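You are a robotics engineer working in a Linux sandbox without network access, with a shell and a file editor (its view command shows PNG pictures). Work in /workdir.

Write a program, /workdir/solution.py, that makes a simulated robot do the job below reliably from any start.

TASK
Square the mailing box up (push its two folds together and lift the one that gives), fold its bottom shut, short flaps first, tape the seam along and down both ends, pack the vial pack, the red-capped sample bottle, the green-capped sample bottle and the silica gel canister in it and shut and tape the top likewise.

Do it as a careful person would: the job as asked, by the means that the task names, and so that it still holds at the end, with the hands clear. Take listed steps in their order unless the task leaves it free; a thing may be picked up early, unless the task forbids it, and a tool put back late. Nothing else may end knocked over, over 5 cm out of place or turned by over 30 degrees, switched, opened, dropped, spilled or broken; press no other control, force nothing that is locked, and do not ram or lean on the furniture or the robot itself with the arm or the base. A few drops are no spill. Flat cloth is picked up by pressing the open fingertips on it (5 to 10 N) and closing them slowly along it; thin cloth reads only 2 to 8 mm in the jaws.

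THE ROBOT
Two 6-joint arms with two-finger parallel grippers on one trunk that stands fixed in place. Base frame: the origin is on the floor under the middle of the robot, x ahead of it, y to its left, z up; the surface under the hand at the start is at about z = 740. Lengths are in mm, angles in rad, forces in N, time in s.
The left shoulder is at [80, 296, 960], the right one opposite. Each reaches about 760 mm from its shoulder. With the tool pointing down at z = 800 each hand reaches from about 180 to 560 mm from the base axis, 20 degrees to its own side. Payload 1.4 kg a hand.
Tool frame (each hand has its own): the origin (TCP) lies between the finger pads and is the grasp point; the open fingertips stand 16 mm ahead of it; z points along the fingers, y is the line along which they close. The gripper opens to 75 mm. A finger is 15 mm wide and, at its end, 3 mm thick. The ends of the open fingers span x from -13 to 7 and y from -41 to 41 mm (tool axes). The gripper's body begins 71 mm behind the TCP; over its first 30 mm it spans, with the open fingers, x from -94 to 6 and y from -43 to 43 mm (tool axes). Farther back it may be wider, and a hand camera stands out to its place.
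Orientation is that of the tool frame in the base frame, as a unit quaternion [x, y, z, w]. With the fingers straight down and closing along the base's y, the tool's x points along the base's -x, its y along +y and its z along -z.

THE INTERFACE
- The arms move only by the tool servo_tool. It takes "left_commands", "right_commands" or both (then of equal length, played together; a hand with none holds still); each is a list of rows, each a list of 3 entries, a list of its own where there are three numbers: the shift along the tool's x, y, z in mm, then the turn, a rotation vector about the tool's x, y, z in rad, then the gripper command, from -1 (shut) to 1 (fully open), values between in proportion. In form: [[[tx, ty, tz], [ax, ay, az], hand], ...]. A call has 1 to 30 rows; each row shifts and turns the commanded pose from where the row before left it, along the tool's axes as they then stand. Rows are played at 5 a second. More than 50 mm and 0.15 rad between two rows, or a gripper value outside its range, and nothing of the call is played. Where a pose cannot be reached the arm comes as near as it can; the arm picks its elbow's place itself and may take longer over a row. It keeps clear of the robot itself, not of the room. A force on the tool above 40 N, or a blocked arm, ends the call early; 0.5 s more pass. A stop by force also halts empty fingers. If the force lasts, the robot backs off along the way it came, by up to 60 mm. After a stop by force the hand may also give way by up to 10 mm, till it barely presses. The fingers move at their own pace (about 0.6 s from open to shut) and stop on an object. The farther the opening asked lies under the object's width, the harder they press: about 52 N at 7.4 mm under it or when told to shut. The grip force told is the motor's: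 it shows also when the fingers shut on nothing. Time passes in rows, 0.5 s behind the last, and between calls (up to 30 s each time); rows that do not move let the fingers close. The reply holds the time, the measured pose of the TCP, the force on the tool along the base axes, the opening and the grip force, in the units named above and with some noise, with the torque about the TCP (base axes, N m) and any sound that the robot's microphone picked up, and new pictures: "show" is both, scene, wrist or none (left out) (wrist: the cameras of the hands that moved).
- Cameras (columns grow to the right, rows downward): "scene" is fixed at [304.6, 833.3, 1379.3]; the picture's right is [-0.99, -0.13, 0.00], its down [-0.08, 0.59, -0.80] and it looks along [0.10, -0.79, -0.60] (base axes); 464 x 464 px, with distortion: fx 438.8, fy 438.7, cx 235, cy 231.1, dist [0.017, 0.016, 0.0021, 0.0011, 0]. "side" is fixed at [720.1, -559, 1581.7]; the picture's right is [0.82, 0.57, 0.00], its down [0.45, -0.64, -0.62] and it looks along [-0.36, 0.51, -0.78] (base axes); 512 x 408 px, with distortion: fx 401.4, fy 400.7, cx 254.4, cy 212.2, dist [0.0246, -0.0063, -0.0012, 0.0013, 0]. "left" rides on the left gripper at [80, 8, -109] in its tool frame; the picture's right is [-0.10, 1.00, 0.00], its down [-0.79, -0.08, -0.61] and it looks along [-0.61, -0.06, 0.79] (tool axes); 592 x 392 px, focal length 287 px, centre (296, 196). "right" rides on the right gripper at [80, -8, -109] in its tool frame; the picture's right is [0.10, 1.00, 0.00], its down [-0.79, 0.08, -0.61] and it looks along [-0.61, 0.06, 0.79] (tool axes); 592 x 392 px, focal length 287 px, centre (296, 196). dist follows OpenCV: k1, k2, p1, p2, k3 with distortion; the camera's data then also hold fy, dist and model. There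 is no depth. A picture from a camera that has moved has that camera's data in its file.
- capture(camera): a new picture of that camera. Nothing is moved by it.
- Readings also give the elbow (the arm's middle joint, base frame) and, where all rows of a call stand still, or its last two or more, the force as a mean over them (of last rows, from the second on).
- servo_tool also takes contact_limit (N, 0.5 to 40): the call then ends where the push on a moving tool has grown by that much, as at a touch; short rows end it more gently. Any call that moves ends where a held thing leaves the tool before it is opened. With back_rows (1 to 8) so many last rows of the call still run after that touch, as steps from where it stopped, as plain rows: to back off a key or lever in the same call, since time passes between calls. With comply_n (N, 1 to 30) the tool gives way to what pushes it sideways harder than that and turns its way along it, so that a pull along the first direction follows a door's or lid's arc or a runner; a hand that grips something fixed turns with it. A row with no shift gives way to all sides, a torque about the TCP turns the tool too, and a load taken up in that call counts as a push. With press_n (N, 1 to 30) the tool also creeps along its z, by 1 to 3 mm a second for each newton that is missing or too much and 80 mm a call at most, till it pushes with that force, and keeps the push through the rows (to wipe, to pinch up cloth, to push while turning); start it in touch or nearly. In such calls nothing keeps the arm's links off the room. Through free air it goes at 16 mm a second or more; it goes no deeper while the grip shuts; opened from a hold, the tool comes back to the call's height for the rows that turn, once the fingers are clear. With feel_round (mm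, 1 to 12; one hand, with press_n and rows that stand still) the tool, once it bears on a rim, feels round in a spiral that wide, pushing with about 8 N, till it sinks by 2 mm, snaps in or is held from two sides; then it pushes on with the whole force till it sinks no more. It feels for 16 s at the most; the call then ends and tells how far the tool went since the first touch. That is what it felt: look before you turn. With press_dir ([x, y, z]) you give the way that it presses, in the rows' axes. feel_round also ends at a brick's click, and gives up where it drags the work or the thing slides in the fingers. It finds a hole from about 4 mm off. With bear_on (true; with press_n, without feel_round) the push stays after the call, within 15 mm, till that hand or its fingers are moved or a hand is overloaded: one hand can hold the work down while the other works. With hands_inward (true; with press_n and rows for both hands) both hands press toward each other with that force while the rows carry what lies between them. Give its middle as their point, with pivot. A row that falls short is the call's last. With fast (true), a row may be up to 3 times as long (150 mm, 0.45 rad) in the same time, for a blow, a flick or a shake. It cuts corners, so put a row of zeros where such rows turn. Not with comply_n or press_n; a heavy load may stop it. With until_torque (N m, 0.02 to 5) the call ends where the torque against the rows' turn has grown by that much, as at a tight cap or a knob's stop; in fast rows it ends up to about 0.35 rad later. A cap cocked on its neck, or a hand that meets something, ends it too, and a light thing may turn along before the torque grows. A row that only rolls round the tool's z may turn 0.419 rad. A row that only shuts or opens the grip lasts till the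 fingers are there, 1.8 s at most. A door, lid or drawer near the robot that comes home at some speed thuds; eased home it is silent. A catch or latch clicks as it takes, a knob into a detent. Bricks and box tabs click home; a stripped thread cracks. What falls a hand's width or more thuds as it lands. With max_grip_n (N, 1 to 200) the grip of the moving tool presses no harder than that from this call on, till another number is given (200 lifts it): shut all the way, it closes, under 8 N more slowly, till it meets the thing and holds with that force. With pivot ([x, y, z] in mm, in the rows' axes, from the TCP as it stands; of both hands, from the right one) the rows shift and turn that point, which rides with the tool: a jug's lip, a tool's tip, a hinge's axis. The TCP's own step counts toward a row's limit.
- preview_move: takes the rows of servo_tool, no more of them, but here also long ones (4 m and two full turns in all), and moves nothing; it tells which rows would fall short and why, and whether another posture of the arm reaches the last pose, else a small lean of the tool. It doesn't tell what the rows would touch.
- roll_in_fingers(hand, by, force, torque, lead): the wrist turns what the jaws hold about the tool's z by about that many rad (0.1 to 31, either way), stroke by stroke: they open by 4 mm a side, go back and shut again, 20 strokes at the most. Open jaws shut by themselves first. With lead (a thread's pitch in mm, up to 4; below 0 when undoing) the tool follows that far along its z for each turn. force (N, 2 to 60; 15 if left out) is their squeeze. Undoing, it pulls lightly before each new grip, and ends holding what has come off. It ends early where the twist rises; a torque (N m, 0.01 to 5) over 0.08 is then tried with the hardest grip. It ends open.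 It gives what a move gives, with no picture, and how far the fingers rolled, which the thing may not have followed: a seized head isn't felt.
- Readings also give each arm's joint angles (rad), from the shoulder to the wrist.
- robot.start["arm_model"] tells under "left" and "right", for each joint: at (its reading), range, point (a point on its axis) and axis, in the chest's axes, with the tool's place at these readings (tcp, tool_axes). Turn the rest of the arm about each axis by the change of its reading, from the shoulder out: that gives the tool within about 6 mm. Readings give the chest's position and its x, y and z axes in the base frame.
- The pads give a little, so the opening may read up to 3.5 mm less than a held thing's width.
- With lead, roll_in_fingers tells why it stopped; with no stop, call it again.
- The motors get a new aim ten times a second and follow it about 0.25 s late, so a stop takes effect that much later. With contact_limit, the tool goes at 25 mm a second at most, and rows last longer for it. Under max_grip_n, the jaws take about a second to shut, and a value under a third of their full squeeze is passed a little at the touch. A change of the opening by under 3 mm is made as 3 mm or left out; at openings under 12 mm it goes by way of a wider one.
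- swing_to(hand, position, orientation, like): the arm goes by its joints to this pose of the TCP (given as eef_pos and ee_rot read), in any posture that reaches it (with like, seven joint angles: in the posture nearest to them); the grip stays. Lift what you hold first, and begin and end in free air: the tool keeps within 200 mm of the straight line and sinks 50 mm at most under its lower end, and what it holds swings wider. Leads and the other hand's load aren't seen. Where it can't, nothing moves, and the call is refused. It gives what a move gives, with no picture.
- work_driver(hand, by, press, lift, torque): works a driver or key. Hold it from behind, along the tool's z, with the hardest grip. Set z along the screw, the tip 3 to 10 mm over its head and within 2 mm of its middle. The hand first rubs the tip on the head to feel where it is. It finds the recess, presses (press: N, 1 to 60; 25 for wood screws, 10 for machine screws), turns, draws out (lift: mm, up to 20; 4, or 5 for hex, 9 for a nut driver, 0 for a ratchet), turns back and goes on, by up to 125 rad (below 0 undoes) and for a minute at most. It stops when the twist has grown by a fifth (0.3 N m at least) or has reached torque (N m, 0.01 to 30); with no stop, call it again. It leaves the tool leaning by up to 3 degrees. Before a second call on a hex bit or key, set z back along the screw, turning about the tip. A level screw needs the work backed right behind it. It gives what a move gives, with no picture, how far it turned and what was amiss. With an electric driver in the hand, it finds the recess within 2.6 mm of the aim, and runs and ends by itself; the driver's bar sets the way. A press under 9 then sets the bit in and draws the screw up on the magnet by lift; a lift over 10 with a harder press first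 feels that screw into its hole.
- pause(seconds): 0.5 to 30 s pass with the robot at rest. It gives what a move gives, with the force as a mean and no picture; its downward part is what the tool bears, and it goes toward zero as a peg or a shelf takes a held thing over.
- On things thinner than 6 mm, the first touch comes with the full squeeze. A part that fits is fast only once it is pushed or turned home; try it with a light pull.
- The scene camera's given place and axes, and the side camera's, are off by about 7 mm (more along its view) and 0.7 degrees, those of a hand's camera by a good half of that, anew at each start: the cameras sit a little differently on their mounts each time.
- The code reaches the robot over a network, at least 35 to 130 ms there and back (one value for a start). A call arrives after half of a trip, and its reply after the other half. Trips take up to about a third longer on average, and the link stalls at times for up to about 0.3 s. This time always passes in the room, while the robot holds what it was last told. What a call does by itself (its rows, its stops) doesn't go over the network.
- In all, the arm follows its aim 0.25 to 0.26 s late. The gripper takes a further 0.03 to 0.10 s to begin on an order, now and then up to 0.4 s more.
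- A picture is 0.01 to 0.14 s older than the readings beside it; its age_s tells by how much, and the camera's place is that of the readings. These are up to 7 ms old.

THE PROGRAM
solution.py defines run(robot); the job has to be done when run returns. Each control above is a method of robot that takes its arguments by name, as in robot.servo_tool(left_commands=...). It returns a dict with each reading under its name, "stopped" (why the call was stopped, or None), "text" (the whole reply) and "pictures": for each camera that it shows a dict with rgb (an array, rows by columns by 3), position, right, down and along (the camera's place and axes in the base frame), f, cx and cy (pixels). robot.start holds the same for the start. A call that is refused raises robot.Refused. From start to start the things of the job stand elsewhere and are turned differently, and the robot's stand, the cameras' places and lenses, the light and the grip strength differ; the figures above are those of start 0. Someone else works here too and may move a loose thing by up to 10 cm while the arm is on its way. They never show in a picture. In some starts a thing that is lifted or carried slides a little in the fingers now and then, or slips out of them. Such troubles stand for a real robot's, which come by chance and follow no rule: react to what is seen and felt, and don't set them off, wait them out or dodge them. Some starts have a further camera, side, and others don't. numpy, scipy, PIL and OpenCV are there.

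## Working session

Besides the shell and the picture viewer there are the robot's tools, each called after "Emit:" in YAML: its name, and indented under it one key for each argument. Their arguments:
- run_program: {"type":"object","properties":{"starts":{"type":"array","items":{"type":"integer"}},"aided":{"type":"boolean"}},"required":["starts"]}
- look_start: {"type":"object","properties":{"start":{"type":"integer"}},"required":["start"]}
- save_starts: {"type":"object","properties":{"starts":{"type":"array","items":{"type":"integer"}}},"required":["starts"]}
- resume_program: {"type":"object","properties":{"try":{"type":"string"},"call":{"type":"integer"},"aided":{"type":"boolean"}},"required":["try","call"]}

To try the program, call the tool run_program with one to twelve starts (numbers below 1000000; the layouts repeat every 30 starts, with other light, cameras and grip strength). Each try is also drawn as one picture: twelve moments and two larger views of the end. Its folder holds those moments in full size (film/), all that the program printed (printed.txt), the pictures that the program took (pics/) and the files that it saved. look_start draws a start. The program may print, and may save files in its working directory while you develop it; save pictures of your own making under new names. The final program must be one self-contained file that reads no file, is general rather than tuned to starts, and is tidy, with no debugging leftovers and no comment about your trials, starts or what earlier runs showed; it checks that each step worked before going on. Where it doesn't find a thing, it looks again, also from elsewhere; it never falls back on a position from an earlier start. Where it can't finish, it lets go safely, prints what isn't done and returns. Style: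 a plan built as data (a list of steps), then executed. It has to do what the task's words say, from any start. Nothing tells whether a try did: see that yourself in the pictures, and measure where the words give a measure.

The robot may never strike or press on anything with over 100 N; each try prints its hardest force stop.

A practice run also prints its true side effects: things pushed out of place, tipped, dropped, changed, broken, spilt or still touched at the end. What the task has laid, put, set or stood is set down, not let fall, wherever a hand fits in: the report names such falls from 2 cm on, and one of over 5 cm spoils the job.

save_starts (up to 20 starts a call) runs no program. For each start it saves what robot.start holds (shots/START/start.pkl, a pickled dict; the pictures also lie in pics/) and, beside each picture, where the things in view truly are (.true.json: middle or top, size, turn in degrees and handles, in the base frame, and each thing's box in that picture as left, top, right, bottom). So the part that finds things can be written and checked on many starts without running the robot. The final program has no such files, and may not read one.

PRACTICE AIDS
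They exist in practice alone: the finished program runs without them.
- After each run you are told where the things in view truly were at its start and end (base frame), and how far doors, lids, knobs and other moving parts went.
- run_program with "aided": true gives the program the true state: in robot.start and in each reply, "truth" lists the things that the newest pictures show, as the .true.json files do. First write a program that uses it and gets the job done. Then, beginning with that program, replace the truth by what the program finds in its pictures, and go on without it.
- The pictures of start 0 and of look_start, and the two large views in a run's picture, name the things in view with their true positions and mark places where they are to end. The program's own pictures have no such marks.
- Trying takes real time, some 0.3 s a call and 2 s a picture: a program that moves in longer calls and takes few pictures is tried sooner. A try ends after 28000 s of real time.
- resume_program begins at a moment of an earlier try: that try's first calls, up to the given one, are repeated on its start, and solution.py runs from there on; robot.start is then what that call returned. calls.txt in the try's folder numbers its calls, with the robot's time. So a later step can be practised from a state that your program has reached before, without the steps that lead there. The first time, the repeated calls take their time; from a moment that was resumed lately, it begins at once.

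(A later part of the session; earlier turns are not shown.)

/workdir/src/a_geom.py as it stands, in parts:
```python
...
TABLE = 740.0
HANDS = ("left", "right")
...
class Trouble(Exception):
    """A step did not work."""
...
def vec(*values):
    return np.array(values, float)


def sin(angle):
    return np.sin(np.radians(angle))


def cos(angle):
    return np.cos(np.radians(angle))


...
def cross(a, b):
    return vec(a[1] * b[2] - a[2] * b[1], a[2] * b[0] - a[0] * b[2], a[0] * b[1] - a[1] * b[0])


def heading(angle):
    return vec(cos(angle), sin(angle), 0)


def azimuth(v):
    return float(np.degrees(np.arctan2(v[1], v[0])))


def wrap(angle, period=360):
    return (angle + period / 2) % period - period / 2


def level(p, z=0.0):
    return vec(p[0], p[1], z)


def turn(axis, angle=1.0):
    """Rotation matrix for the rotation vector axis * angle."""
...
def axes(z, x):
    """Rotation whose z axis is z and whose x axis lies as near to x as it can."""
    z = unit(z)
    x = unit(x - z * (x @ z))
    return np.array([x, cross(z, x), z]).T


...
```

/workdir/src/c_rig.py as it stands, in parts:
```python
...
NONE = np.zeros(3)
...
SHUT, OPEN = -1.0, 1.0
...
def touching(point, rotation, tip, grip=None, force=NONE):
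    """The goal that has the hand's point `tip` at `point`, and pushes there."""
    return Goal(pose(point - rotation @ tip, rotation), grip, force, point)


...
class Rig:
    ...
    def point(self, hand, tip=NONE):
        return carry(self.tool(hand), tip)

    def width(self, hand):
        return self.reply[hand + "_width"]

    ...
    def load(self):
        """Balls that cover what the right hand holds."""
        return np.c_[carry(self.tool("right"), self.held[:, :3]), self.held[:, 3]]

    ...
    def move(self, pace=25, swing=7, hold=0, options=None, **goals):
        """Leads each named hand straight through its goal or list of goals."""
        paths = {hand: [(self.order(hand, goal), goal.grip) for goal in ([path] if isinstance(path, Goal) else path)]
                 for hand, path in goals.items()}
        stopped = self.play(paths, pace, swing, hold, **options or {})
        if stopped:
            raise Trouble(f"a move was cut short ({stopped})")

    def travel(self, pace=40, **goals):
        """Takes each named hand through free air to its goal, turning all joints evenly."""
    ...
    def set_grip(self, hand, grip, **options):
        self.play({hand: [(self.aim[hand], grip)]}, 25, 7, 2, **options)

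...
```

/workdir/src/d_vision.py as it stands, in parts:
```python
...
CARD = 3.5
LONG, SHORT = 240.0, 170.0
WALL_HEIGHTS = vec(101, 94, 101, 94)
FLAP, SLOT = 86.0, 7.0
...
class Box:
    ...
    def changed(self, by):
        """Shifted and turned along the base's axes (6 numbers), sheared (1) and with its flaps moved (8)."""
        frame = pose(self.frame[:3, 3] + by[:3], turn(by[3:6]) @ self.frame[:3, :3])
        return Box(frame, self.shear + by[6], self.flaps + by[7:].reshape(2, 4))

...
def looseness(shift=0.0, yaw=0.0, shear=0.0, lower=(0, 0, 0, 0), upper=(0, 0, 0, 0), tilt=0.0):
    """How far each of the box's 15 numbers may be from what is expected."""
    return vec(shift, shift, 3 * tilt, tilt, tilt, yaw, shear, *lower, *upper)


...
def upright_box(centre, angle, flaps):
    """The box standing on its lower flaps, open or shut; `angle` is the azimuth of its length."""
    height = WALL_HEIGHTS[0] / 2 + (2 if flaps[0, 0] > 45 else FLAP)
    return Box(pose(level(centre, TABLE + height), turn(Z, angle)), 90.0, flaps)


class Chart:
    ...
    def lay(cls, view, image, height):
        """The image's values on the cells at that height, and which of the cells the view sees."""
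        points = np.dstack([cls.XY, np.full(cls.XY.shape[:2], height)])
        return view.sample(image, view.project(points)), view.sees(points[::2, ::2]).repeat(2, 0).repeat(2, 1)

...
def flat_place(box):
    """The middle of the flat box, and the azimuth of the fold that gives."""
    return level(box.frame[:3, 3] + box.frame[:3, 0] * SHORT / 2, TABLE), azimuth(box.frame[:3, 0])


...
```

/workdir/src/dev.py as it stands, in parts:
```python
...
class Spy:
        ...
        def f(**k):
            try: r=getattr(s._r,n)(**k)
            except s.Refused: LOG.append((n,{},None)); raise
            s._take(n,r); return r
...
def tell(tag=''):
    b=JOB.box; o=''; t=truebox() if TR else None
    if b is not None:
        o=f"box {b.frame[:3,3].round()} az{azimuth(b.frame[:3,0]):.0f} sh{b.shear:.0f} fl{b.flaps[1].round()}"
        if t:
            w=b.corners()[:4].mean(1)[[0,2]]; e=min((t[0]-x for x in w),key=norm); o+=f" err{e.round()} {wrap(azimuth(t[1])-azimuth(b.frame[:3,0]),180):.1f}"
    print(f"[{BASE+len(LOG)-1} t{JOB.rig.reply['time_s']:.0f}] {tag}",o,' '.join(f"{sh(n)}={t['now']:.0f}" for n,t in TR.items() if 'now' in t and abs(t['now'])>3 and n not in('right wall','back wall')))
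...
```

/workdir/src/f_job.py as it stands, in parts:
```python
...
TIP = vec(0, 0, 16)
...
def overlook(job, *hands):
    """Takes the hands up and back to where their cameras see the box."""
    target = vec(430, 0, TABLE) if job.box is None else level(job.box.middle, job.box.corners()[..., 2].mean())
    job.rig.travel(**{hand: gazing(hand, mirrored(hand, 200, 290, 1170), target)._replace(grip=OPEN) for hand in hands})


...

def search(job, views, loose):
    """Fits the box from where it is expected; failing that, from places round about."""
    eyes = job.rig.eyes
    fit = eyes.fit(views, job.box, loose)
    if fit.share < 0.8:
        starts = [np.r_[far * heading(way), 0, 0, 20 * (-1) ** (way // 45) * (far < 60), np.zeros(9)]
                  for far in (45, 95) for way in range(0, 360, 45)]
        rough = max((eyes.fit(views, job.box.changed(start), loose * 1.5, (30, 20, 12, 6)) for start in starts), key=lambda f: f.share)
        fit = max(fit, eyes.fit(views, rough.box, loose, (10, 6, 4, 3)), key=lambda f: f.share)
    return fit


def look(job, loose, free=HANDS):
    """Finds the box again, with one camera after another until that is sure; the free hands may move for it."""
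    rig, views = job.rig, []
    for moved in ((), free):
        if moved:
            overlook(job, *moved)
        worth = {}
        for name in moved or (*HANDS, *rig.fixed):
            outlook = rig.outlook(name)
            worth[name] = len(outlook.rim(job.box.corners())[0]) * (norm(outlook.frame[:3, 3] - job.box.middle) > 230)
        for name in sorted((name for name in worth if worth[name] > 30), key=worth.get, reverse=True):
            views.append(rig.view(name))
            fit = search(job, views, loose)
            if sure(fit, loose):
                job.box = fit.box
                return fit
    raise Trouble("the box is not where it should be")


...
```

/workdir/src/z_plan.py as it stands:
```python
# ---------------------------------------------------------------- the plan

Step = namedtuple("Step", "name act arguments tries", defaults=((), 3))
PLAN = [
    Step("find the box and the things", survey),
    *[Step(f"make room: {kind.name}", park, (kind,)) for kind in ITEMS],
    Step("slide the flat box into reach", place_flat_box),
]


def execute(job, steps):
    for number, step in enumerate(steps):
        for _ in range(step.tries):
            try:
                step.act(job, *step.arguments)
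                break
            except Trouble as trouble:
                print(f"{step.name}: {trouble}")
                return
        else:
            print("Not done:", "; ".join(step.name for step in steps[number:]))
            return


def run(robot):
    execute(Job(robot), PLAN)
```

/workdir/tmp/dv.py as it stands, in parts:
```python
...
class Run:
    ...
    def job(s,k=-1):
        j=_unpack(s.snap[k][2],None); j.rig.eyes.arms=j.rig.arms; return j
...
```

```bash
cd /workdir && sed -n 150,200p lib.py | cut -c1-220; for f in exp/gun.py exp/e19.py exp/e20.py exp/e21.py exp/e22.py exp/flip.py exp/e27.py; do echo "#### $f"; cat $f; done
```

```text
        for h in b.cmd: b.cmd[h]=tuple(map(np.array,RESUME[0][h])); b.g[h]=RESUME[1][h]
        b.truth.update(RESUME[2])
    try: main(b)
    finally: b.save()
RESUME=None; BASE=0

def tilted(u,w,t): return axes(-Z*np.cos(np.radians(t))+u*np.sin(np.radians(t)),x=-w)
def tip(p,R): return p-16*R[:,2]
def short(n): return ''.join(w[0] for w in n.replace('mailing box ','').split())
def snap(b,tag,cams=('side',),hands=True):
    T={}
    for c in cams:
        b.cap(c); T.update({t['name']:t for t in b.log[-1][0].get('truth') or []})
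    m=T.get('mailing box',{})
    print(tag,*(('L',b.pose('left')[0].round(),b.F('left').round(),'R',b.pose('right')[0].round(),b.F('right').round()) if hands else ()),' '.join(f"{short(n)}={t['now']:.0f}" for n,t in T.items() if 'now' in t and abs(t
    return T
def wallang(T):
    for n in ('left wall','right wall','back wall'):
        t=T.get('mailing box '+n)
        if t: return t['now'] if n!='back wall' else 180-t['now']
def boxpose(b,cams=('side','scene')):
    T=snap(b,'pose',cams,False); g=lambda n:T.get('mailing box '+n if n else 'mailing box')
    c=lambda n:np.array(g(n)['centre'])
    if g('left wall') and g('right wall'): O=(c('left wall')+c('right wall'))/2; u=unit(c('right wall')-c('left wall'))
    else:
        O=(c('')+c('back wall'))/2; wl=g('left wall') or g('right wall'); u=unit(np.array(wl['centre'])-O)*(-1 if g('left wall') else 1)
    e3=np.array((g('back wall') or g('left wall') or g('right wall'))['axis'])
    return O,axes(e3,x=u)
#### exp/gun.py
def gunR(d,lam):
    l=np.radians(lam); X=-Z*np.cos(l)-d*np.sin(l); Y=-d*np.cos(l)+Z*np.sin(l); return np.c_[X,Y,np.cross(X,Y)]
def gtool(gx,flip,gam=0,gz=0):
    g=np.radians(gam); return V(gx,-17,gz),axes(V(np.sin(g),0,-np.cos(g)),x=V(1 if flip else -1,0,0))
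def gunpose(b,cams=('right',)):
    for c in cams: b.cap(c)
    g=b.truth['blue tape gun']; return np.array(g['centre']),rz(g['yaw'])
def flipgun(b,gx=-62):
    b.jmove(right=(V(430,-400,900),D,1)); c,G=gunpose(b); t,T=gtool(-70,0)
    b.move(right=[(c+G@t+60*Z,G@T),(c+G@t,G@T)],step=15); b.grip('right',-1)
    G2=rz(70); c2=V(480,-400,769)-G2@V(35,7.5,0)
    b.move(right=[(c+G@t+70*Z,G@T),(c2+G2@t+70*Z,G2@T)],step=15)
    b.move(right=(c2+G2@t,G2@T),step=8,hold=1); b.grip('right',1)
    b.move(right=(c2+G2@t+100*Z,G2@T)); c,G=gunpose(b); t,T=gtool(gx,1)
    b.jmove(right=(c+G@t+70*Z,G@T)); b.move(right=(c+G@t,G@T),step=15); b.grip('right',-1); gunpose(b)
    b.move(right=(c+G@t+150*Z,G@T),step=15); gunpose(b,('side','right'))
    return t,T
ROLLER=V(141.5,-50.5,0)
def gp(roller,d,lam,t,T):
    G=gunR(d,lam); return roller+G@(t-ROLLER),G@T
def gpush(b,roller,d,lam,t,T,F=V(0,0,0),W=5.3):
    G=gunR(d,lam); p,R=gp(roller,d,lam,t,T); com=roller+G@(V(20,-5,-5)-ROLLER)
    return b.arm['right'].push(p,R,F+W*Z,roller,np.cross(com-roller,W*Z)/1000)
def grep(b,tag,t,T):
    p,R=b.pose('right'); G=R@T.T; n0=len(b.log)
    print(tag,'roller',p+G@(ROLLER-t),'X',G[:,0]*57.3,'F',b.F('right'),'M',b.last['right_ft_torque'],b.last['right_width'],b.last.get('sound',''))
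SEEN=set()
def news(b):
    for n,x in b.truth.items():
        if n not in SEEN or 'tape' in n:
            if 'flap' not in n and 'wall' not in n: print('   ',{k:v for k,v in x.items() if k not in('box','handles')})
            SEEN.add(n)
class Gun:
    def __init__(s,b,O,d): s.b,s.O,s.d=b,O,d; s.t,s.T=gtool(-62,1); s.off=V(0,0,0); s.W=4.6
    def where(s):
        p,R=s.b.pose('right'); G=R@s.T.T; r=p+G@(ROLLER-s.t)-s.O; d=s.d
        return V(r@d,r@np.cross(Z,d),r[2]),np.degrees(np.arctan2(-G[:,0]@d,-G[2,0]))
    def at(s,x,z,lam,Fd=0,Fz=0,n=0): return gpush(s.b,s.O+x*s.d+z*Z+n*np.cross(Z,s.d),s.d,lam,s.t,s.T,Fd*s.d-Fz*Z,s.W)
    def go(s,x,z,lam,Fd=0,Fz=0,tag='',cams=(),step=8,n=0,**k):
        s.b.move(right=s.at(x,z,lam,Fd,Fz,n),step=step,ang=.06,hold=3,**k); w,l=s.where()
        print(tag,(x,z,lam,Fd,Fz),'->',w.round(),l.round(),'F',s.b.F('right').round(),'M',s.b.last['right_ft_torque'],s.b.last.get('sound',''))
        if cams: snap(s.b,'  ',cams,False)
        for n,x in s.b.truth.items():
            if n not in SEEN and 'flap' not in n and 'wall' not in n: print('NEW',x); SEEN.add(n)
    def track(s,cam='side'):
        s.b.cap(cam); T={t['name'].replace('mailing box ',''):t for t in s.b.log[-1][0]['truth']}
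        m=T.get('mailing box')
        if m:
            d=rz(m['yaw'])@V(1,0,0); d*=np.sign(d@s.d); c=np.array(m['centre']); n=np.cross(Z,d); O=c-85*n*np.sign((c-s.O)@n); O[2]=s.O[2]
            print('      box moved',(O-s.O).round(),' '.join(f"{short(n)}={t['now']:.0f}" for n,t in T.items() if 'now' in t and ('front' in n or 'back' in n) and 'flap' in n)); s.O,s.d=O,d
def gtrue(b,O,d):
    from scipy.optimize import least_squares
    t=b.truth['blue tape gun']; c=np.array(t['centre']); v=np.array(t['handles'][0])-c; G0=b.pose('right')[1]@gtool(-62,1)[1].T
    def res(w):
        G=expm(w)@G0; hz=np.hypot(*G[:2,0])
        return np.r_[(G@V(-94,-16.8,0)-v)/.5,(np.degrees(np.arccos(G[2,2]))-t['tilt'])/.4,((np.degrees(np.arctan2(G[1,0],G[0,0]))-t['yaw']+180)%360-180)*hz/.4,w/.05]
    G=expm(least_squares(res,np.zeros(3)).x)@G0; r=c+G@ROLLER-O; n=np.cross(Z,d)
    return V(r@d,r@n,r[2]).round(),'lam/skew/tilt',np.degrees(V(np.arctan2(-G[:,0]@d,-G[2,0]),G[:,2]@d,G[2,2])).round()
class Gun(Gun):
    def go(s,x,z,lam,Fd=0,Fz=0,step=8,n=0,**k):
        n0=len(s.b.log); s.b.quiet=True; s.b.move(right=s.at(x,z,lam,Fd,Fz,n),step=step,ang=.06,hold=3,**k); w,l=s.where(); s.b.quiet=False
        h=[l[7:] for e in s.b.log[n0:] for l in e[0]['text'].split('\n') if l.startswith('heard')]
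        print((x,n,z,lam,Fd,Fz),'->',w.round(),'true',*gtrue(s.b,s.O,s.d),'F',s.b.F('right').round(),*h); return ' '.join(h)
def parkleft(b):
    p,R=b.pose('left'); b.move(left=[(p+15*Z,R),(p+40*Z+60*rz(110)@V(1,0,0),R)]); b.jmove(left=(V(200,600,900),rz(60)@D))
class Gun(Gun):
    dn=0; dl=0
    def go(s,x,z,lam,Fd=0,Fz=0,step=8,n=0,**k):
        n0=len(s.b.log); s.b.quiet=True; s.b.move(right=s.at(x,z,lam+s.dl,Fd,Fz,n+s.dn),step=step,ang=.06,hold=2,**k); w,l=s.where(); s.b.quiet=False
        h=[l[7:] for e in s.b.log[n0:] for l in e[0]['text'].split('\n') if l.startswith('heard')]; t=gtrue(s.b,s.O,s.d); s.true=t[0]
        s.dn-=.6*(t[0][1]+2-n); s.dl-=.5*(t[2][0]-lam)
        print((x,z,lam,Fd,Fz),'->',w.round(),t[0],t[2],'F',s.b.F('right').round(),*h); return ' '.join(h)
class Gun(Gun):
    ds=0; dt=0; skew=0; tilt=0
    def at(s,x,z,lam,Fd=0,Fz=0,n=0):
        r=s.O+x*s.d+z*Z+n*np.cross(Z,s.d); G=rz(-s.ds)@rot(s.d,np.radians(s.dt))@gunR(s.d,lam); com=r+G@(V(20,-5,-5)-ROLLER)
        return s.b.arm['right'].push(r+G@(s.t-ROLLER),G@s.T,Fd*s.d-Fz*Z+s.W*Z,r,np.cross(com-r,s.W*Z)/1000)
    def go(s,*a,**k):
        h=super().go(*a,**k); t=gtrue(s.b,s.O,s.d)[2]; s.ds-=.5*(t[1]-s.skew); s.dt-=.5*(t[2]-s.tilt); return h
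#### exp/e19.py
def main(b):
    H=hinges(b); O,d=frame(H)
    b.move(left=(b.cmd['left'][0]*[1,1,0]+1045*Z+120*d,None),right=[(b.cmd['right'][0]*[1,1,0]+1030*Z-40*d,None),(V(380,-400,1020),None)])
    rollflap(b,O,d,1,to=(V(445,-105,O[2]),135)); O,d=frame(hinges(b))
    rollflap(b,O,d,-1); O,d=frame(hinges(b))
    t,T=flipgun(b)
    b.jmove(right=(V(450,-450,1080),rz(20)@ry(-60)@D))
    p,R,g=holdseam(b,O,d,75,0,75); b.jmove(left=(p+70*d,R,g)); b.move(left=(p,R))
    for up,F in ((30,3),(10,6),(0,14)): b.move(left=holdseam(b,O,d,75,F,up),step=8,hold=1)
    b.move(left=[holdseam(b,O,d,80,14,0,40),holdseam(b,O,d,85,20,0,30,-3)],step=10,hold=2)
    O,d=frame(hinges(b)); g=Gun(b,O,d); b.jmove(right=g.at(-175,20,-35)); g.go(-160,-55,-40,step=20)
#### exp/e20.py
def main(b):
    O=V(433.5,-111,927); d=rz(136)@V(1,0,0); g=Gun(b,O,d); b.cap('side'); g.track()
    g.go(-165,-50,-40); g.go(-165,-50,-40)
    g.go(-138,-52,-40,3.5); g.go(-138,-42,-40,3.5); g.go(-138,-20,-40,3.5); g.go(-138,-5,-40,3.5); x0=g.where()[0][0]
    for z in range(3,50,5):
        g.go(-138,z,-40,3.5)
        if g.where()[0][0]>x0+11: break
    g.go(-112,14,-35,2,4); g.go(-95,14,-25,1,7); g.go(-70,14,-10,0,8);  g.go(-40,14,0,0,8); g.go(-10,14,5,0,8)
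    p,R=b.pose('left'); b.move(left=[(p+15*Z,R)]); b.move(left=sidehold(b,g.O,g.d,0,25)); g.track()
    for F in (4,10,16): b.move(left=sidehold(b,g.O,g.d,F),step=10,hold=1)
    b.rep('left'); g.track()
    for x in (20,50,80): g.go(x,14,10,0,8)
    g.go(105,14,30,0,7); g.go(115,14,48,0,6); g.track(); b.cap('scene')
#### exp/e21.py
def main(b):
    O=V(433.5,-111,927); d=rz(136)@V(1,0,0); g=Gun(b,O,d); b.cap('side'); g.track()
    c=b.cmd['right']; a=g.at(-10,14,5,0,8); g.dn=float((c[0]-a[0])@np.cross(Z,d)); print('dn',g.dn)
    g.go(-10,14,5,0,8)
    sh=lambda F,up=0,H=0:sidehold(b,g.O,g.d,F,up,60,-70,60,-60,-1,H,-1)
    p,R=b.pose('left'); b.move(left=[(p+20*Z,R)]); b.move(left=[(p+45*Z,R,-1)]); b.jmove(left=sh(0,40)); b.move(left=sh(0,15)); g.track()
    for F in (4,9,14): b.move(left=sh(F),step=10,hold=1)
    b.rep('left'); g.track()
    for x in (20,50,80): g.go(x,14,10,0,8)
    g.go(105,14,30,0,7); g.go(115,14,48,0,6); g.track(); b.cap('scene')
#### exp/e22.py
def main(b):
    O=V(430.5,-109,927); d=rz(136)@V(1,0,0); g=Gun(b,O,d); b.cap('side'); g.track()
    g.dn=-14; g.dl=0; g.ds=-4; g.skew=0; g.dt=-3
    b.move(left=sidehold(b,g.O,g.d,15,0,60,-70,60,-60,-1,3,-1),step=10)
    g.go(134,0,65,-2,0); g.go(134,-5,74,-2,0); g.go(134,-12,74,-3,0)
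    for z in (-12,-25,-35): g.go(134,z,74,-6,0)
    for z in (-48,-60): g.go(134,z,62,-6,0)
    g.track(); b.cap('scene')
    for lam in (50,40,34,28,20): 
        h=g.go(134,-60,lam,-4,0)
        if 'snap' in h: break
    g.go(170,-60,25,0,0); g.go(200,40,15,0,0); g.track(); b.cap('scene')
#### exp/flip.py
def sqpose(h,P,d,pitch,beta,xs,F=0,b=None):
    """fingertips on the end wall at P; the tool is pitched about d (90 = down, 0 = away from the robot) and leans beta inward"""
    w=-d if h=='left' else d; f=np.cross(d,Z); a=np.radians(pitch); e=f*np.cos(a)-Z*np.sin(a); be=np.radians(beta)
    R=axes(e*np.cos(be)+w*np.sin(be),x=xs*(w*np.cos(be)-e*np.sin(be)))
    p=P-123.5*w-R@V(7 if xs>0 else -13 if beta<90 else 0,0,16)
    return p,R,w
def prod(b,h,P,lean=32,F=0,up=0):
    r=unit((P-b.arm[h].base)*[1,1,0]); R=axes(r*np.sin(np.radians(lean))-Z*np.cos(np.radians(lean)),x=-r)
    return b.push(h,P+up*Z-R@V(0,0,16),R,-F*Z,P)+(-1,)
def slide(b,O,az,O1,az1,F=6,s=80):
    SG={'left':1,'right':-1}; at=lambda h,f,F,up=0:prod(b,h,O+(O1-O)*f+SG[h]*s*(rz(az+(az1-az)*f)@V(1,0,0)),32,F,up)
    b.jmove(**{h:at(h,0,0,50) for h in SG}); b.move(**{h:[at(h,0,0,5),at(h,0,F)] for h in SG},step=10,hold=1); snap(b,'on')
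    b.move(**{h:[at(h,f,F) for f in np.linspace(0,1,5)] for h in SG},step=8,hold=2); snap(b,'moved')
    b.move(**{h:[at(h,1,0),at(h,1,0,40)] for h in SG},step=12)
def tipover(b,O,az,c1,F=9,beta=55,g=.5):
    """O: middle of the closed top"""
    c0=O-93*Z; L=V(-25,0,38)
    def at(h,th,F=0,gap=0,lift=0):
        f=th/90; a=np.radians(th); c=c0+(c1-c0)*f; c[2]=740+94*np.cos(a)+87*np.sin(a)+lift; B=rz((az-90)*(1-f))@ry(th)
        p,R,w=sqpose(h,c+B@L,B[:,1],23+th,beta,-1); return b.push(h,p-gap*w,R,F*w,p+16*R[:,2])+(g,)
    H=('left','right')
    b.move(**{h:(at(h,0,0,60)[0]+110*Z,None,g) for h in H}); b.jmove(**{h:at(h,0,0,40) for h in H}); b.move(**{h:at(h,0,0,8) for h in H}); snap(b,'near')
    b.move(**{h:at(h,0,F) for h in H},step=8,hold=2); snap(b,'squeezed')
    b.move(**{h:at(h,0,F,0,25) for h in H},step=8,hold=1); snap(b,'lifted')
    for th in (15,30,45,60,75,90): b.move(**{h:at(h,th,F,0,25) for h in H},step=12,ang=.08); snap(b,f'th{th}')
    b.move(**{h:at(h,90,F,0,-3) for h in H},step=8,hold=1); snap(b,'down')
    b.move(**{h:at(h,90,0,30) for h in H},step=10); snap(b,'free')
#### exp/e27.py
SG={"left":-1,"right":1}
def bp(b):
    T={}
    for c in('side','scene'): b.cap(c); T.update({t['name'].replace('mailing box ',''):t for t in b.log[-1][0]['truth']})
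    f=T.get('front bottom flap') or T.get('front top flap'); k=T.get('back wall') or T.get('left wall') or T.get('right wall'); m=T['mailing box']
    d=np.array(f['axis']); d*=np.sign(d[1]); u=np.array(k['axis']); u*=np.sign(u@(np.array(f['pivot'])-m['centre']))*(1 if 'bottom' in f['name'] else -1); B=axes(u,y=d)
    return np.array(m['centre'])+B@V(85,0,51),B
def slide(b,O,az,O1,az1,F=5,s=85):
    S={'left':1,'right':-1}; pt=lambda h,f:O+(O1-O)*f+S[h]*s*(rz(az+(az1-az)*f)@V(1,0,0)); at=lambda h,f,F,up=0,e=0:prod(b,h,pt(h,f)+e,22,F,up)
    tipat=lambda h:b.pose(h)[0]+16*b.pose(h)[1][:,2]
    b.jmove(**{h:at(h,0,0,40) for h in S}); b.move(**{h:[at(h,0,0,5),at(h,0,F)] for h in S},step=10,hold=1); e={h:0 for h in S}; e0={h:tipat(h)-pt(h,0) for h in S}
    b.move(**{h:[at(h,f,F) for f in np.linspace(0,1,5)] for h in S},step=8,hold=1)
    for i in range(3):
        for h in S: e[h]=e[h]+(pt(h,1)+e0[h]-tipat(h))*[1,1,0]
        b.move(**{h:at(h,1,F,0,e[h]) for h in S},step=6,hold=1); print(e)
    b.move(**{h:[at(h,1,F),at(h,1,0),at(h,1,0,40)] for h in S},step=12)
def main(b):
    H=('left','right'); beta=78; F=11
    b.move(**{h:(b.cmd[h][0]+110*Z,None,-1) for h in H})
    O,B0=bp(b); slide(b,O+2*Z,90+np.degrees(rv(B0))[2],V(480,0,929),90)
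    O,B0=bp(b); az=90+np.degrees(rv(B0))[2]; print(O,az); P0=O+B0@V(-60,0,-50)
    def at(h,P,az,th,F=0,gap=0):
        p,R,w=sqpose(h,P,rz(az)@V(1,0,0),50,beta,1); R=R@rz(SG[h]*(th-128)); T=P-124.5*w
        return b.push(h,T-gap*w-16*R[:,2],R,F*w+(F>0)*.6*Z,T)+(-1,)
    for th in (0,90): print([np.degrees(b.arm[h].ik(*at(h,P0,az,th,F)[:2])[0]).round() for h in H])
    go=lambda *a,step=8,**k:b.move(**{h:at(h,*a) for h in H},step=step,ang=.08,hold=1)
    def rep(t):
        O1,B=bp(b); o=''
        for h in H: p,R=b.pose(h); o+=f" {h[0]} {(B.T@(p+R@V(0,0,16)-O1)).round()} F{b.F(h).round()}"
        print(t,O1.round(),np.degrees(rv(B)).round(),o)
    b.jmove(**{h:at(h,P0+110*Z,az,0,0,40) for h in H})
    go(P0,az,0,0,30,step=20); go(P0,az,0,0,5); rep('near'); go(P0,az,0,F); rep('sq')
    P1=V(440,0,958)
    for f in (.2,.4,.6,.8,1): go(P0+(P1-P0)*f,az+(90-az)*f,75*f,F); rep(f)
    go(V(450,0,920),90,85,F); rep('dn'); go(V(455,0,882),90,90,F); rep('dn'); go(V(455,0,887),90,90,0,30); rep('free')
```

```bash
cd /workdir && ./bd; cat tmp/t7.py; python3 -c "
import pickle;L=pickle.load(open('tmp/lay.pkl','rb'));print(type(L));print(L[0].keys() if hasattr(L[0],'keys') else L[0])"
```

```text
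exec(open('/workdir/tmp/dv.py').read())
LAY=pickle.load(open('tmp/lay.pkl','rb'))
class Rb: pass
def fake(s):
    st,T,V=shot(s); r=Rb(); r.start=st; j=Job(r); j.table,P,b=LAY[s]; j.box=_unpack(b,None); j.things=dict(P)
    for k in ITEMS:
        if k.name in T: j.things[k.name]=pose(level(T[k.name]['centre'],740),turn(Z,T[k.name]['yaw']))
    return j
if __name__=='__main__':
  for s in range(30):
    j=fake(s); o=''
    for k in ITEMS:
        place=j.things.get(k.name)
        if place is None: o+=' ??'; continue
        hands = sorted(HANDS, key=lambda hand: -place[1, 3] * SIDE[hand])
        if not work_area(j)[Chart.distance(place[:3, 3]) < (30 if k.period else 5)].any() and reaches(j, hands[0], k, place) == 0: o+=' -'; continue
        for h in hands:
            lean=reaches(j,h,k,place); t=None if lean is None else parking_place(j,h,k,lean)
            if t is not None: break
        o+=f" {k.name[0]}{h[0]}{lean}>"+('NONE' if t is None else f"{t[0,3]:.0f},{t[1,3]:.0f}")
        if t is not None: j.things[k.name]=t
    print(s,o)
<class 'dict'>
(array([[False, False, False, ..., False, False, False],
       [False, False, False, ..., False, False, False],
       [False, False, False, ..., False, False, False],
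       ...,
       [False, False, False, ..., False, False, False],
       [False, False, False, ..., False, False, False],
       [False, False, False, ..., False, False, False]], shape=(180, 320)), {'vial pack': array([[-4.21662850e-02, -9.99110607e-01,  0.00000000e+00,
         3.58333333e+02],
       [ 9.99110607e-01, -4.21662850e-02,  0.00000000e+00,
         2.56000000e+02],
       [ 0.00000000e+00,  0.00000000e+00,  1.00000000e+00,
         7.40000000e+02],
       [ 0.00000000e+00,  0.00000000e+00,  0.00000000e+00,
         1.00000000e+00]]), 'red-capped sample bottle': array([[   1. ,    0. ,    0. ,  298.5],
       [   0. ,    1. ,    0. , -321. ],
       [   0. ,    0. ,    1. ,  740. ],
       [   0. ,    0. ,    0. ,    1. ]]), 'green-capped sample bottle': array([[  1.        ,   0.        ,   0.        , 556.66666667],
       [  0.        ,   1.        ,   0.        , 243.66666667],
       [  0.        ,   0.        ,   1.        , 740.        ],
       [  0.        ,   0.        ,   0.        ,   1.        ]]), 'silica gel canister': array([[  1.        ,   0.        ,   0.        , 599.66666667],
       [  0.        ,   1.        ,   0.        , 373.33333333],
       [  0.        ,   0.        ,   1.        , 740.        ],
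       [  0.        ,   0.        ,   0.        ,   1.        ]])}, {'__c': 'Box', 'v': {'frame': array([[ 4.70227907e-02,  0.00000000e+00, -9.98893817e-01,
         4.29322146e+02],
       [-9.98893817e-01,  0.00000000e+00, -4.70227907e-02,
         3.11006942e+01],
       [ 0.00000000e+00,  1.00000000e+00,  0.00000000e+00,
         8.28500000e+02],
       [ 0.00000000e+00,  0.00000000e+00,  0.00000000e+00,
         1.00000000e+00]]), 'shear': np.float64(2.2), 'flaps': array([[0., 0., 0., 0.],
       [0., 0., 0., 0.]])}})
```

Emit:
run_program:
  starts: [0]
  aided: true

```text
start 0: the program ran to its end; ended at 169 s after 94 calls; force stops 0; side effects: none; picture: runs/067_start0/film.png
truly, at the start (base frame, mm): mailing box middle [427.0, 32.0, 742.0], turned -87.0 degrees; vial pack middle [358.0, 258.0, 759.0], turned -87.0 degrees; mailing box inside top [383.0, 30.0, 828.0], turned -87.0 degrees; red-capped sample bottle middle [301.0, -331.0, 775.0], turned -74.0 degrees; green-capped sample bottle middle [554.0, 244.0, 775.0], turned 61.0 degrees; silica gel canister middle [598.0, 375.0, 761.0], turned -93.0 degrees; mailing box back bottom flap middle [341.0, -142.0, 752.0], turned to 0.0 degrees (shut 90.0, open 0.0); mailing box right bottom flap middle [347.0, -177.0, 745.0], turned to -0.0 degrees (shut 90.0, open 0.0); mailing box back wall middle [435.0, -138.0, 752.0], turned to 178.0 degrees (shut 90.0, open 0.0); mailing box right wall middle [437.0, -173.0, 745.0], turned to 2.0 degrees (shut 90.0, open 0.0); mailing box front bottom flap middle [333.0, 28.0, 742.0], turned to 0.0 degrees (shut 90.0, open 0.0); mailing box left bottom flap middle [336.0, 63.0, 749.0], turned to 0.0 degrees (shut 90.0, open 0.0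); mailing box left wall middle [426.0, 67.0, 749.0], turned to 2.0 degrees (shut 90.0, open 0.0); mailing box back top flap middle [529.0, -133.0, 752.0], turned to 0.0 degrees (shut 90.0, open 0.0); mailing box right top flap middle [527.0, -169.0, 745.0], turned to -0.0 degrees (shut 90.0, open 0.0); mailing box front top flap middle [521.0, 36.0, 742.0], turned to 0.0 degrees (shut 90.0, open 0.0)
truly, at the end (base frame, mm): mailing box middle [427.0, 32.0, 742.0], turned -87.0 degrees; vial pack middle [397.0, 350.0, 759.0], turned 8.0 degrees; mailing box inside top [383.0, 30.0, 828.0], turned -87.0 degrees; red-capped sample bottle middle [333.0, -588.0, 775.0], turned -113.0 degrees; green-capped sample bottle middle [353.0, 470.0, 775.0], turned -161.0 degrees; silica gel canister middle [505.0, 276.0, 761.0], turned -104.0 degrees; mailing box right bottom flap middle [347.0, -177.0, 745.0], turned to -0.0 degrees (shut 90.0, open 0.0); mailing box back bottom flap middle [341.0, -142.0, 752.0], turned to 0.0 degrees (shut 90.0, open 0.0); mailing box right wall middle [437.0, -173.0, 745.0], turned to 2.0 degrees (shut 90.0, open 0.0); mailing box back wall middle [435.0, -138.0, 752.0], turned to 178.0 degrees (shut 90.0, open 0.0); mailing box left bottom flap middle [336.0, 63.0, 749.0], turned to 0.0 degrees (shut 90.0, open 0.0); mailing box left wall middle [426.0, 67.0, 749.0], turned to 2.0 degrees (shut 90.0, open 0.0); mailing box front bottom flap middle [333.0, 28.0, 742.0], turned to 0.0 degrees (shut 90.0, open 0.0); mailing box right top flap middle [527.0, -169.0, 745.0], turned to -0.0 degrees (shut 90.0, open 0.0); mailing box back top flap middle [529.0, -133.0, 752.0], turned to 0.0 degrees (shut 90.0, open 0.0); blue tape gun middle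 [522.0, -384.0, 769.0], turned -16.0 degrees
truly, parts that move: mailing box back bottom flap turns from 90 (shut) to 0 (open) degrees: 0 at the start, 0 to 0 on the way, 0 at the end; mailing box right bottom flap turns from 90 (shut) to 0 (open) degrees: -0 at the start, -0 to -0 on the way, -0 at the end; mailing box back wall turns from 90 (shut) to 0 (open) degrees: 178 at the start, 178 to 178 on the way, 178 at the end; mailing box right wall turns from 90 (shut) to 0 (open) degrees: 2 at the start, 2 to 2 on the way, 2 at the end; mailing box front bottom flap turns from 90 (shut) to 0 (open) degrees: 0 at the start, 0 to 0 on the way, 0 at the end; mailing box left bottom flap turns from 90 (shut) to 0 (open) degrees: 0 at the start, 0 to 0 on the way, 0 at the end; mailing box left wall turns from 90 (shut) to 0 (open) degrees: 2 at the start, 2 to 2 on the way, 2 at the end; mailing box back top flap turns from 90 (shut) to 0 (open) degrees: 0 at the start, 0 to 0 on the way, 0 at the end
[29 t35] find the box and the t box [430.  31. 828.] az-87 sh2 fl[0. 0. 0. 0.] err[-3.  1.  0.] 0.4 
[45 t80] make room: vial pack box [430.  31. 828.] az-87 sh2 fl[0. 0. 0. 0.] err[-3.  1.  0.] 0.4 
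[61 t107] make room: red-capped  box [430.  31. 828.] az-87 sh2 fl[0. 0. 0. 0.] err[-3.  1.  0.] 0.4 
[76 t138] make room: green-cappe box [430.  31. 828.] az-87 sh2 fl[0. 0. 0. 0.] err[-3.  1.  0.] 0.4 
[91 t165] make room: silica gel  box [430.  31. 828.] az-87 sh2 fl[0. 0. 0. 0.] err[-3.  1.  0.] 0.4 
[94 t168] slide the flat box int box [430.  31. 828.] az-87 sh2 fl[0. 0. 0. 0.] err[-3.  1.  0.] 0.4 
real 300 s 22 pics
```

View /workdir/runs/067_start0/film.png

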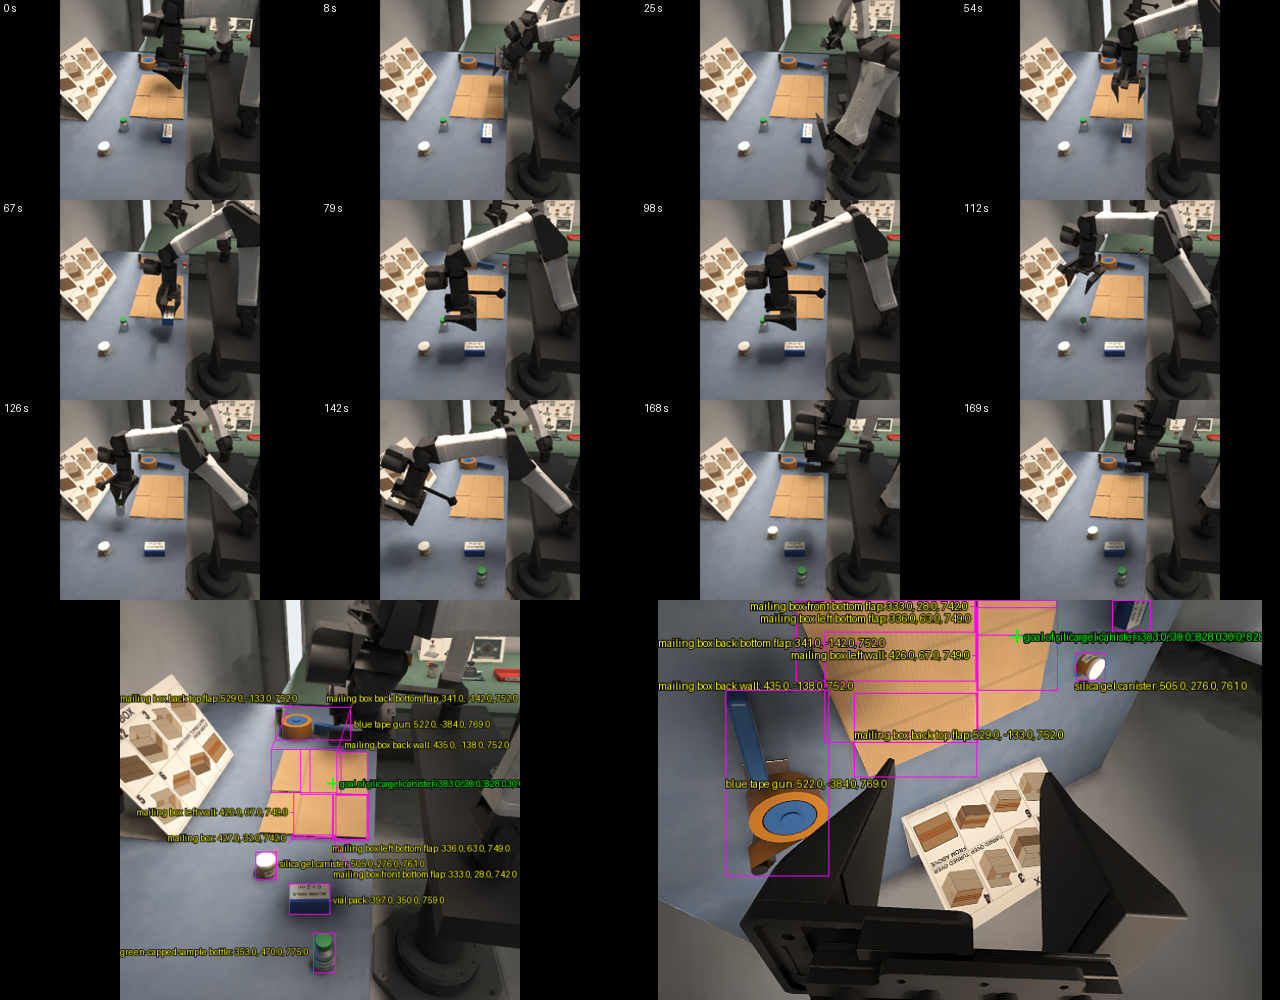

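```bash
cd /workdir; cat runs/067_start0/calls.txt | cut -c1-110 | sed -n 28,64p
```

```text
28 35.5 s capture
29 35.6 s capture
30 53.9 s servo_tool
31 55.5 s servo_tool
32 55.7 s capture
33 57.4 s servo_tool
34 58.8 s servo_tool
35 59.8 s servo_tool
36 61.5 s servo_tool
37 64.5 s servo_tool
38 67.0 s servo_tool
39 70.2 s servo_tool
40 72.2 s servo_tool
41 73.5 s servo_tool
42 74.5 s servo_tool
43 75.5 s servo_tool
44 77.0 s servo_tool
45 79.5 s servo_tool
46 81.9 s servo_tool
47 83.6 s servo_tool
48 83.9 s capture
49 84.9 s servo_tool
50 86.3 s servo_tool
51 87.4 s servo_tool
52 89.0 s servo_tool
53 92.0 s servo_tool
54 94.6 s servo_tool
55 97.7 s servo_tool
56 99.7 s servo_tool
57 101.0 s servo_tool
58 102.0 s servo_tool
59 103.0 s servo_tool
60 104.4 s servo_tool
61 107.1 s servo_tool
62 112.1 s servo_tool
63 113.8 s servo_tool
64 113.9 s capture
```

```bash
cd /workdir && python3 - <<'E'
import re
p='src/f_job.py'; s=open(p).read()
s=s.replace('''def search(job, views, loose):
    """Fits the box from where it is expected; failing that, from places round about."""
    eyes = job.rig.eyes
    fit = eyes.fit(views, job.box, loose)
    if fit.share < 0.8:
        starts = [np.r_[far * heading(way), 0, 0, 20 * (-1) ** (way // 45) * (far < 60), np.zeros(9)]
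                  for far in (45, 95) for way in range(0, 360, 45)]
        rough = max((eyes.fit(views, job.box.changed(start), loose * 1.5, (30, 20, 12, 6)) for start in starts), key=lambda f: f.share)
''','''def search(job, views, loose, others):
    """Fits the box as it is expected; failing that, in the other shapes that it may have and in places round about."""
    eyes = job.rig.eyes
    fit = eyes.fit(views, job.box, loose)
    if fit.share < 0.8:
        starts = [job.box.changed(np.r_[far * heading(way), 0, 0, 20 * (-1) ** (way // 45) * (far < 60), np.zeros(9)])
                  for far in (45, 95) for way in range(0, 360, 45)]
        rough = max((eyes.fit(views, start, loose * 1.5, (30, 20, 12, 6)) for start in [*others, *starts]), key=lambda f: f.share)
''')
s=s.replace("def look(job, loose, free=HANDS):","def look(job, loose, free=HANDS, others=()):").replace("fit = search(job, views, loose)","fit = search(job, views, loose, others)")
open(p,'w').write(s)
p='src/z_plan.py'; s=open(p).read()
s=s.replace('''place_flat_box),
''','''place_flat_box),
    Step("square the box up", square_up),
    Step("stand it bottom up", stand_up),
''')
open(p,'w').write(s)
E
cat > src/h_box.py <<'E'
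# ---------------------------------------------------------------- squaring the box and standing it up

FOLDING_PLACE, FOLDING_ANGLE = vec(443, -30, TABLE), 109


def square_up(job):
    """The left hand stops one fold. The right pushes the other toward it and lifts it, well past square, as card springs back."""
    rig = job.rig
    centre, angle = flat_place(job.box)
    along = heading(angle)

    def leaning(lean):
        return axes(along * sin(lean) - Z * cos(lean), cross(along, Z))

    def stop(force, off=0, up=0):
        return touching(centre - (208 + off) * along + up * Z, leaning(30), TIP, SHUT, force * along - 3 * Z * (force > 0))

    def push(force, off=0, up=0):
        return touching(centre + (202 + off) * along + up * Z, leaning(-12), TIP - 37.5 * Y, OPEN, -force * along + np.sign(up - 1) * Z * (force > 0))

    def cradle(shear, force, up=0):
        """The lifted fold lies between the open fingers."""
        lean = max(12, min(shear / 2, 90 - shear / 2))
        both = lean >= 90 - shear
        fold = centre + 35 * along + 2 * CARD * Z + SHORT * (along * cos(shear) + Z * sin(shear))
        inward = 75 * sin(shear + lean) / sin(shear) - CARD * cos(shear / 2) / sin(shear / 2) if both else 75 / cos(lean) - 2
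        return touching(fold - inward * along + up * Z, leaning(-lean), TIP + 37.5 * Y, OPEN, force)

    if job.box.shear < 60:
        rig.travel(left=stop(0, 17, 130), right=push(0, 23, 130))
        rig.move(left=stop(0, 17, 40), right=push(0, 23, 40))
        rig.move(pace=8, left=stop(0, 17, -4), right=push(0, 23, -4))
        for force in (12, 20, 26):
            rig.move(pace=12, hold=1, left=stop(force), right=push(force))
        for force in (26, 31):
            rig.move(pace=6, hold=2, left=stop(force), right=push(force, -1, 28))
            tell(f"{force} {(rig.point('right', TIP - 37.5 * Y) - centre).round()} {(rig.point('left', TIP) - centre).round()}")
            if rig.point("right", TIP - 37.5 * Y)[2] > TABLE + 16:
                break
        for shear, force in ((20, 16), (30, 10), (45, 7), (60, 5), (75, 4)):
            rig.move(pace=10, left=stop(force), right=cradle(shear, -force * along, 5))
        rig.move(pace=10, right=cradle(92, -6 * Z - 2 * along))
        rig.move(pace=15, left=[stop(0, 32, 20), stop(0, 80, 200)])
        overlook(job, "left")
    else:
        rig.travel(right=cradle(job.box.shear, NONE, 70))
    rig.move(pace=10, hold=10, right=[cradle(shear, -6 * Z - along) for shear in range(90, 151, 10)])
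    rig.move(pace=10, right=[cradle(shear, -Z) for shear in range(150, 99, -10)] + [cradle(90, NONE, 45)])
    overlook(job, "right")
    job.box = replace(job.box, shear=88.0)
    look(job, looseness(25, 8, 15), others=[replace(job.box, shear=shear) for shear in (2.2, 30.0, 60.0)])
    if job.box.shear < 78:
        raise Trouble("the box has not come up square")


def stand_up(job):
    """Pinches the upper flap at the near end and tips the box up onto its far end."""
    rig, box = job.rig, job.box
    half = WALL_HEIGHTS[0] / 2 + (FLAP if box.flaps[0, 0] < 45 else 3)
    start, first = level(box.middle, TABLE), azimuth(-box.frame[:3, 2])
    pinch = axes(heading(-32), heading(58))

    def at(tip, pitch, up=0, back=0, grip=None):
        frame = turn(Z, first + wrap(FOLDING_ANGLE - 90 - first) * tip / 90) @ turn(Y, tip)
        middle = start + (FOLDING_PLACE - start) * tip / 90 + (half * sin(tip) + 87 * cos(tip) + up) * Z
        return touching(middle + frame @ vec(-111, 20, 85), frame @ turn(Y, pitch) @ pinch, back * Z, grip)

    rig.travel(left=at(0, 22, 80, 55, 0.0))
    rig.move(left=at(0, 22, 0, 55))
    rig.move(pace=10, hold=1, left=at(0, 22, 5))
    rig.set_grip("left", SHUT, **HARD)
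    if not 1 < rig.width("left") < 8:
        rig.move(left=at(0, 22, 0, 60, 0.0))
        raise Trouble("the fingers missed the flap")
    rig.move(pace=15, swing=6, left=[at(tip, max(5, 22 - tip / 2), 15) for tip in range(15, 91, 15)])
    rig.move(pace=6, hold=1, left=at(90, 2.5, -3))
    rig.set_grip("left", 0.0)
    rig.move(pace=15, left=at(90, 0, 20, 70))
    overlook(job, *HANDS)
    job.box = upright_box(FOLDING_PLACE, FOLDING_ANGLE, np.array([box.flaps[0], np.zeros(4)]))
    look(job, looseness(25, 10, 5, upper=[8] * 4))


E
python3 - <<'E'
exec(open('/workdir/tmp/dv.py').read())
def rz(d): return turn(Z,d)
z=rz(-32)@X; y=Z; print(np.c_[np.cross(y,z),y,z]); print(axes(heading(-32), heading(58)))
E
./bd
```

```text
[[ 0.5  0.   0.8]
 [ 0.8  0.  -0.5]
 [-0.   1.   0. ]]
[[ 0.5 -0.   0.8]
 [ 0.8  0.  -0.5]
 [ 0.   1.   0. ]]
```

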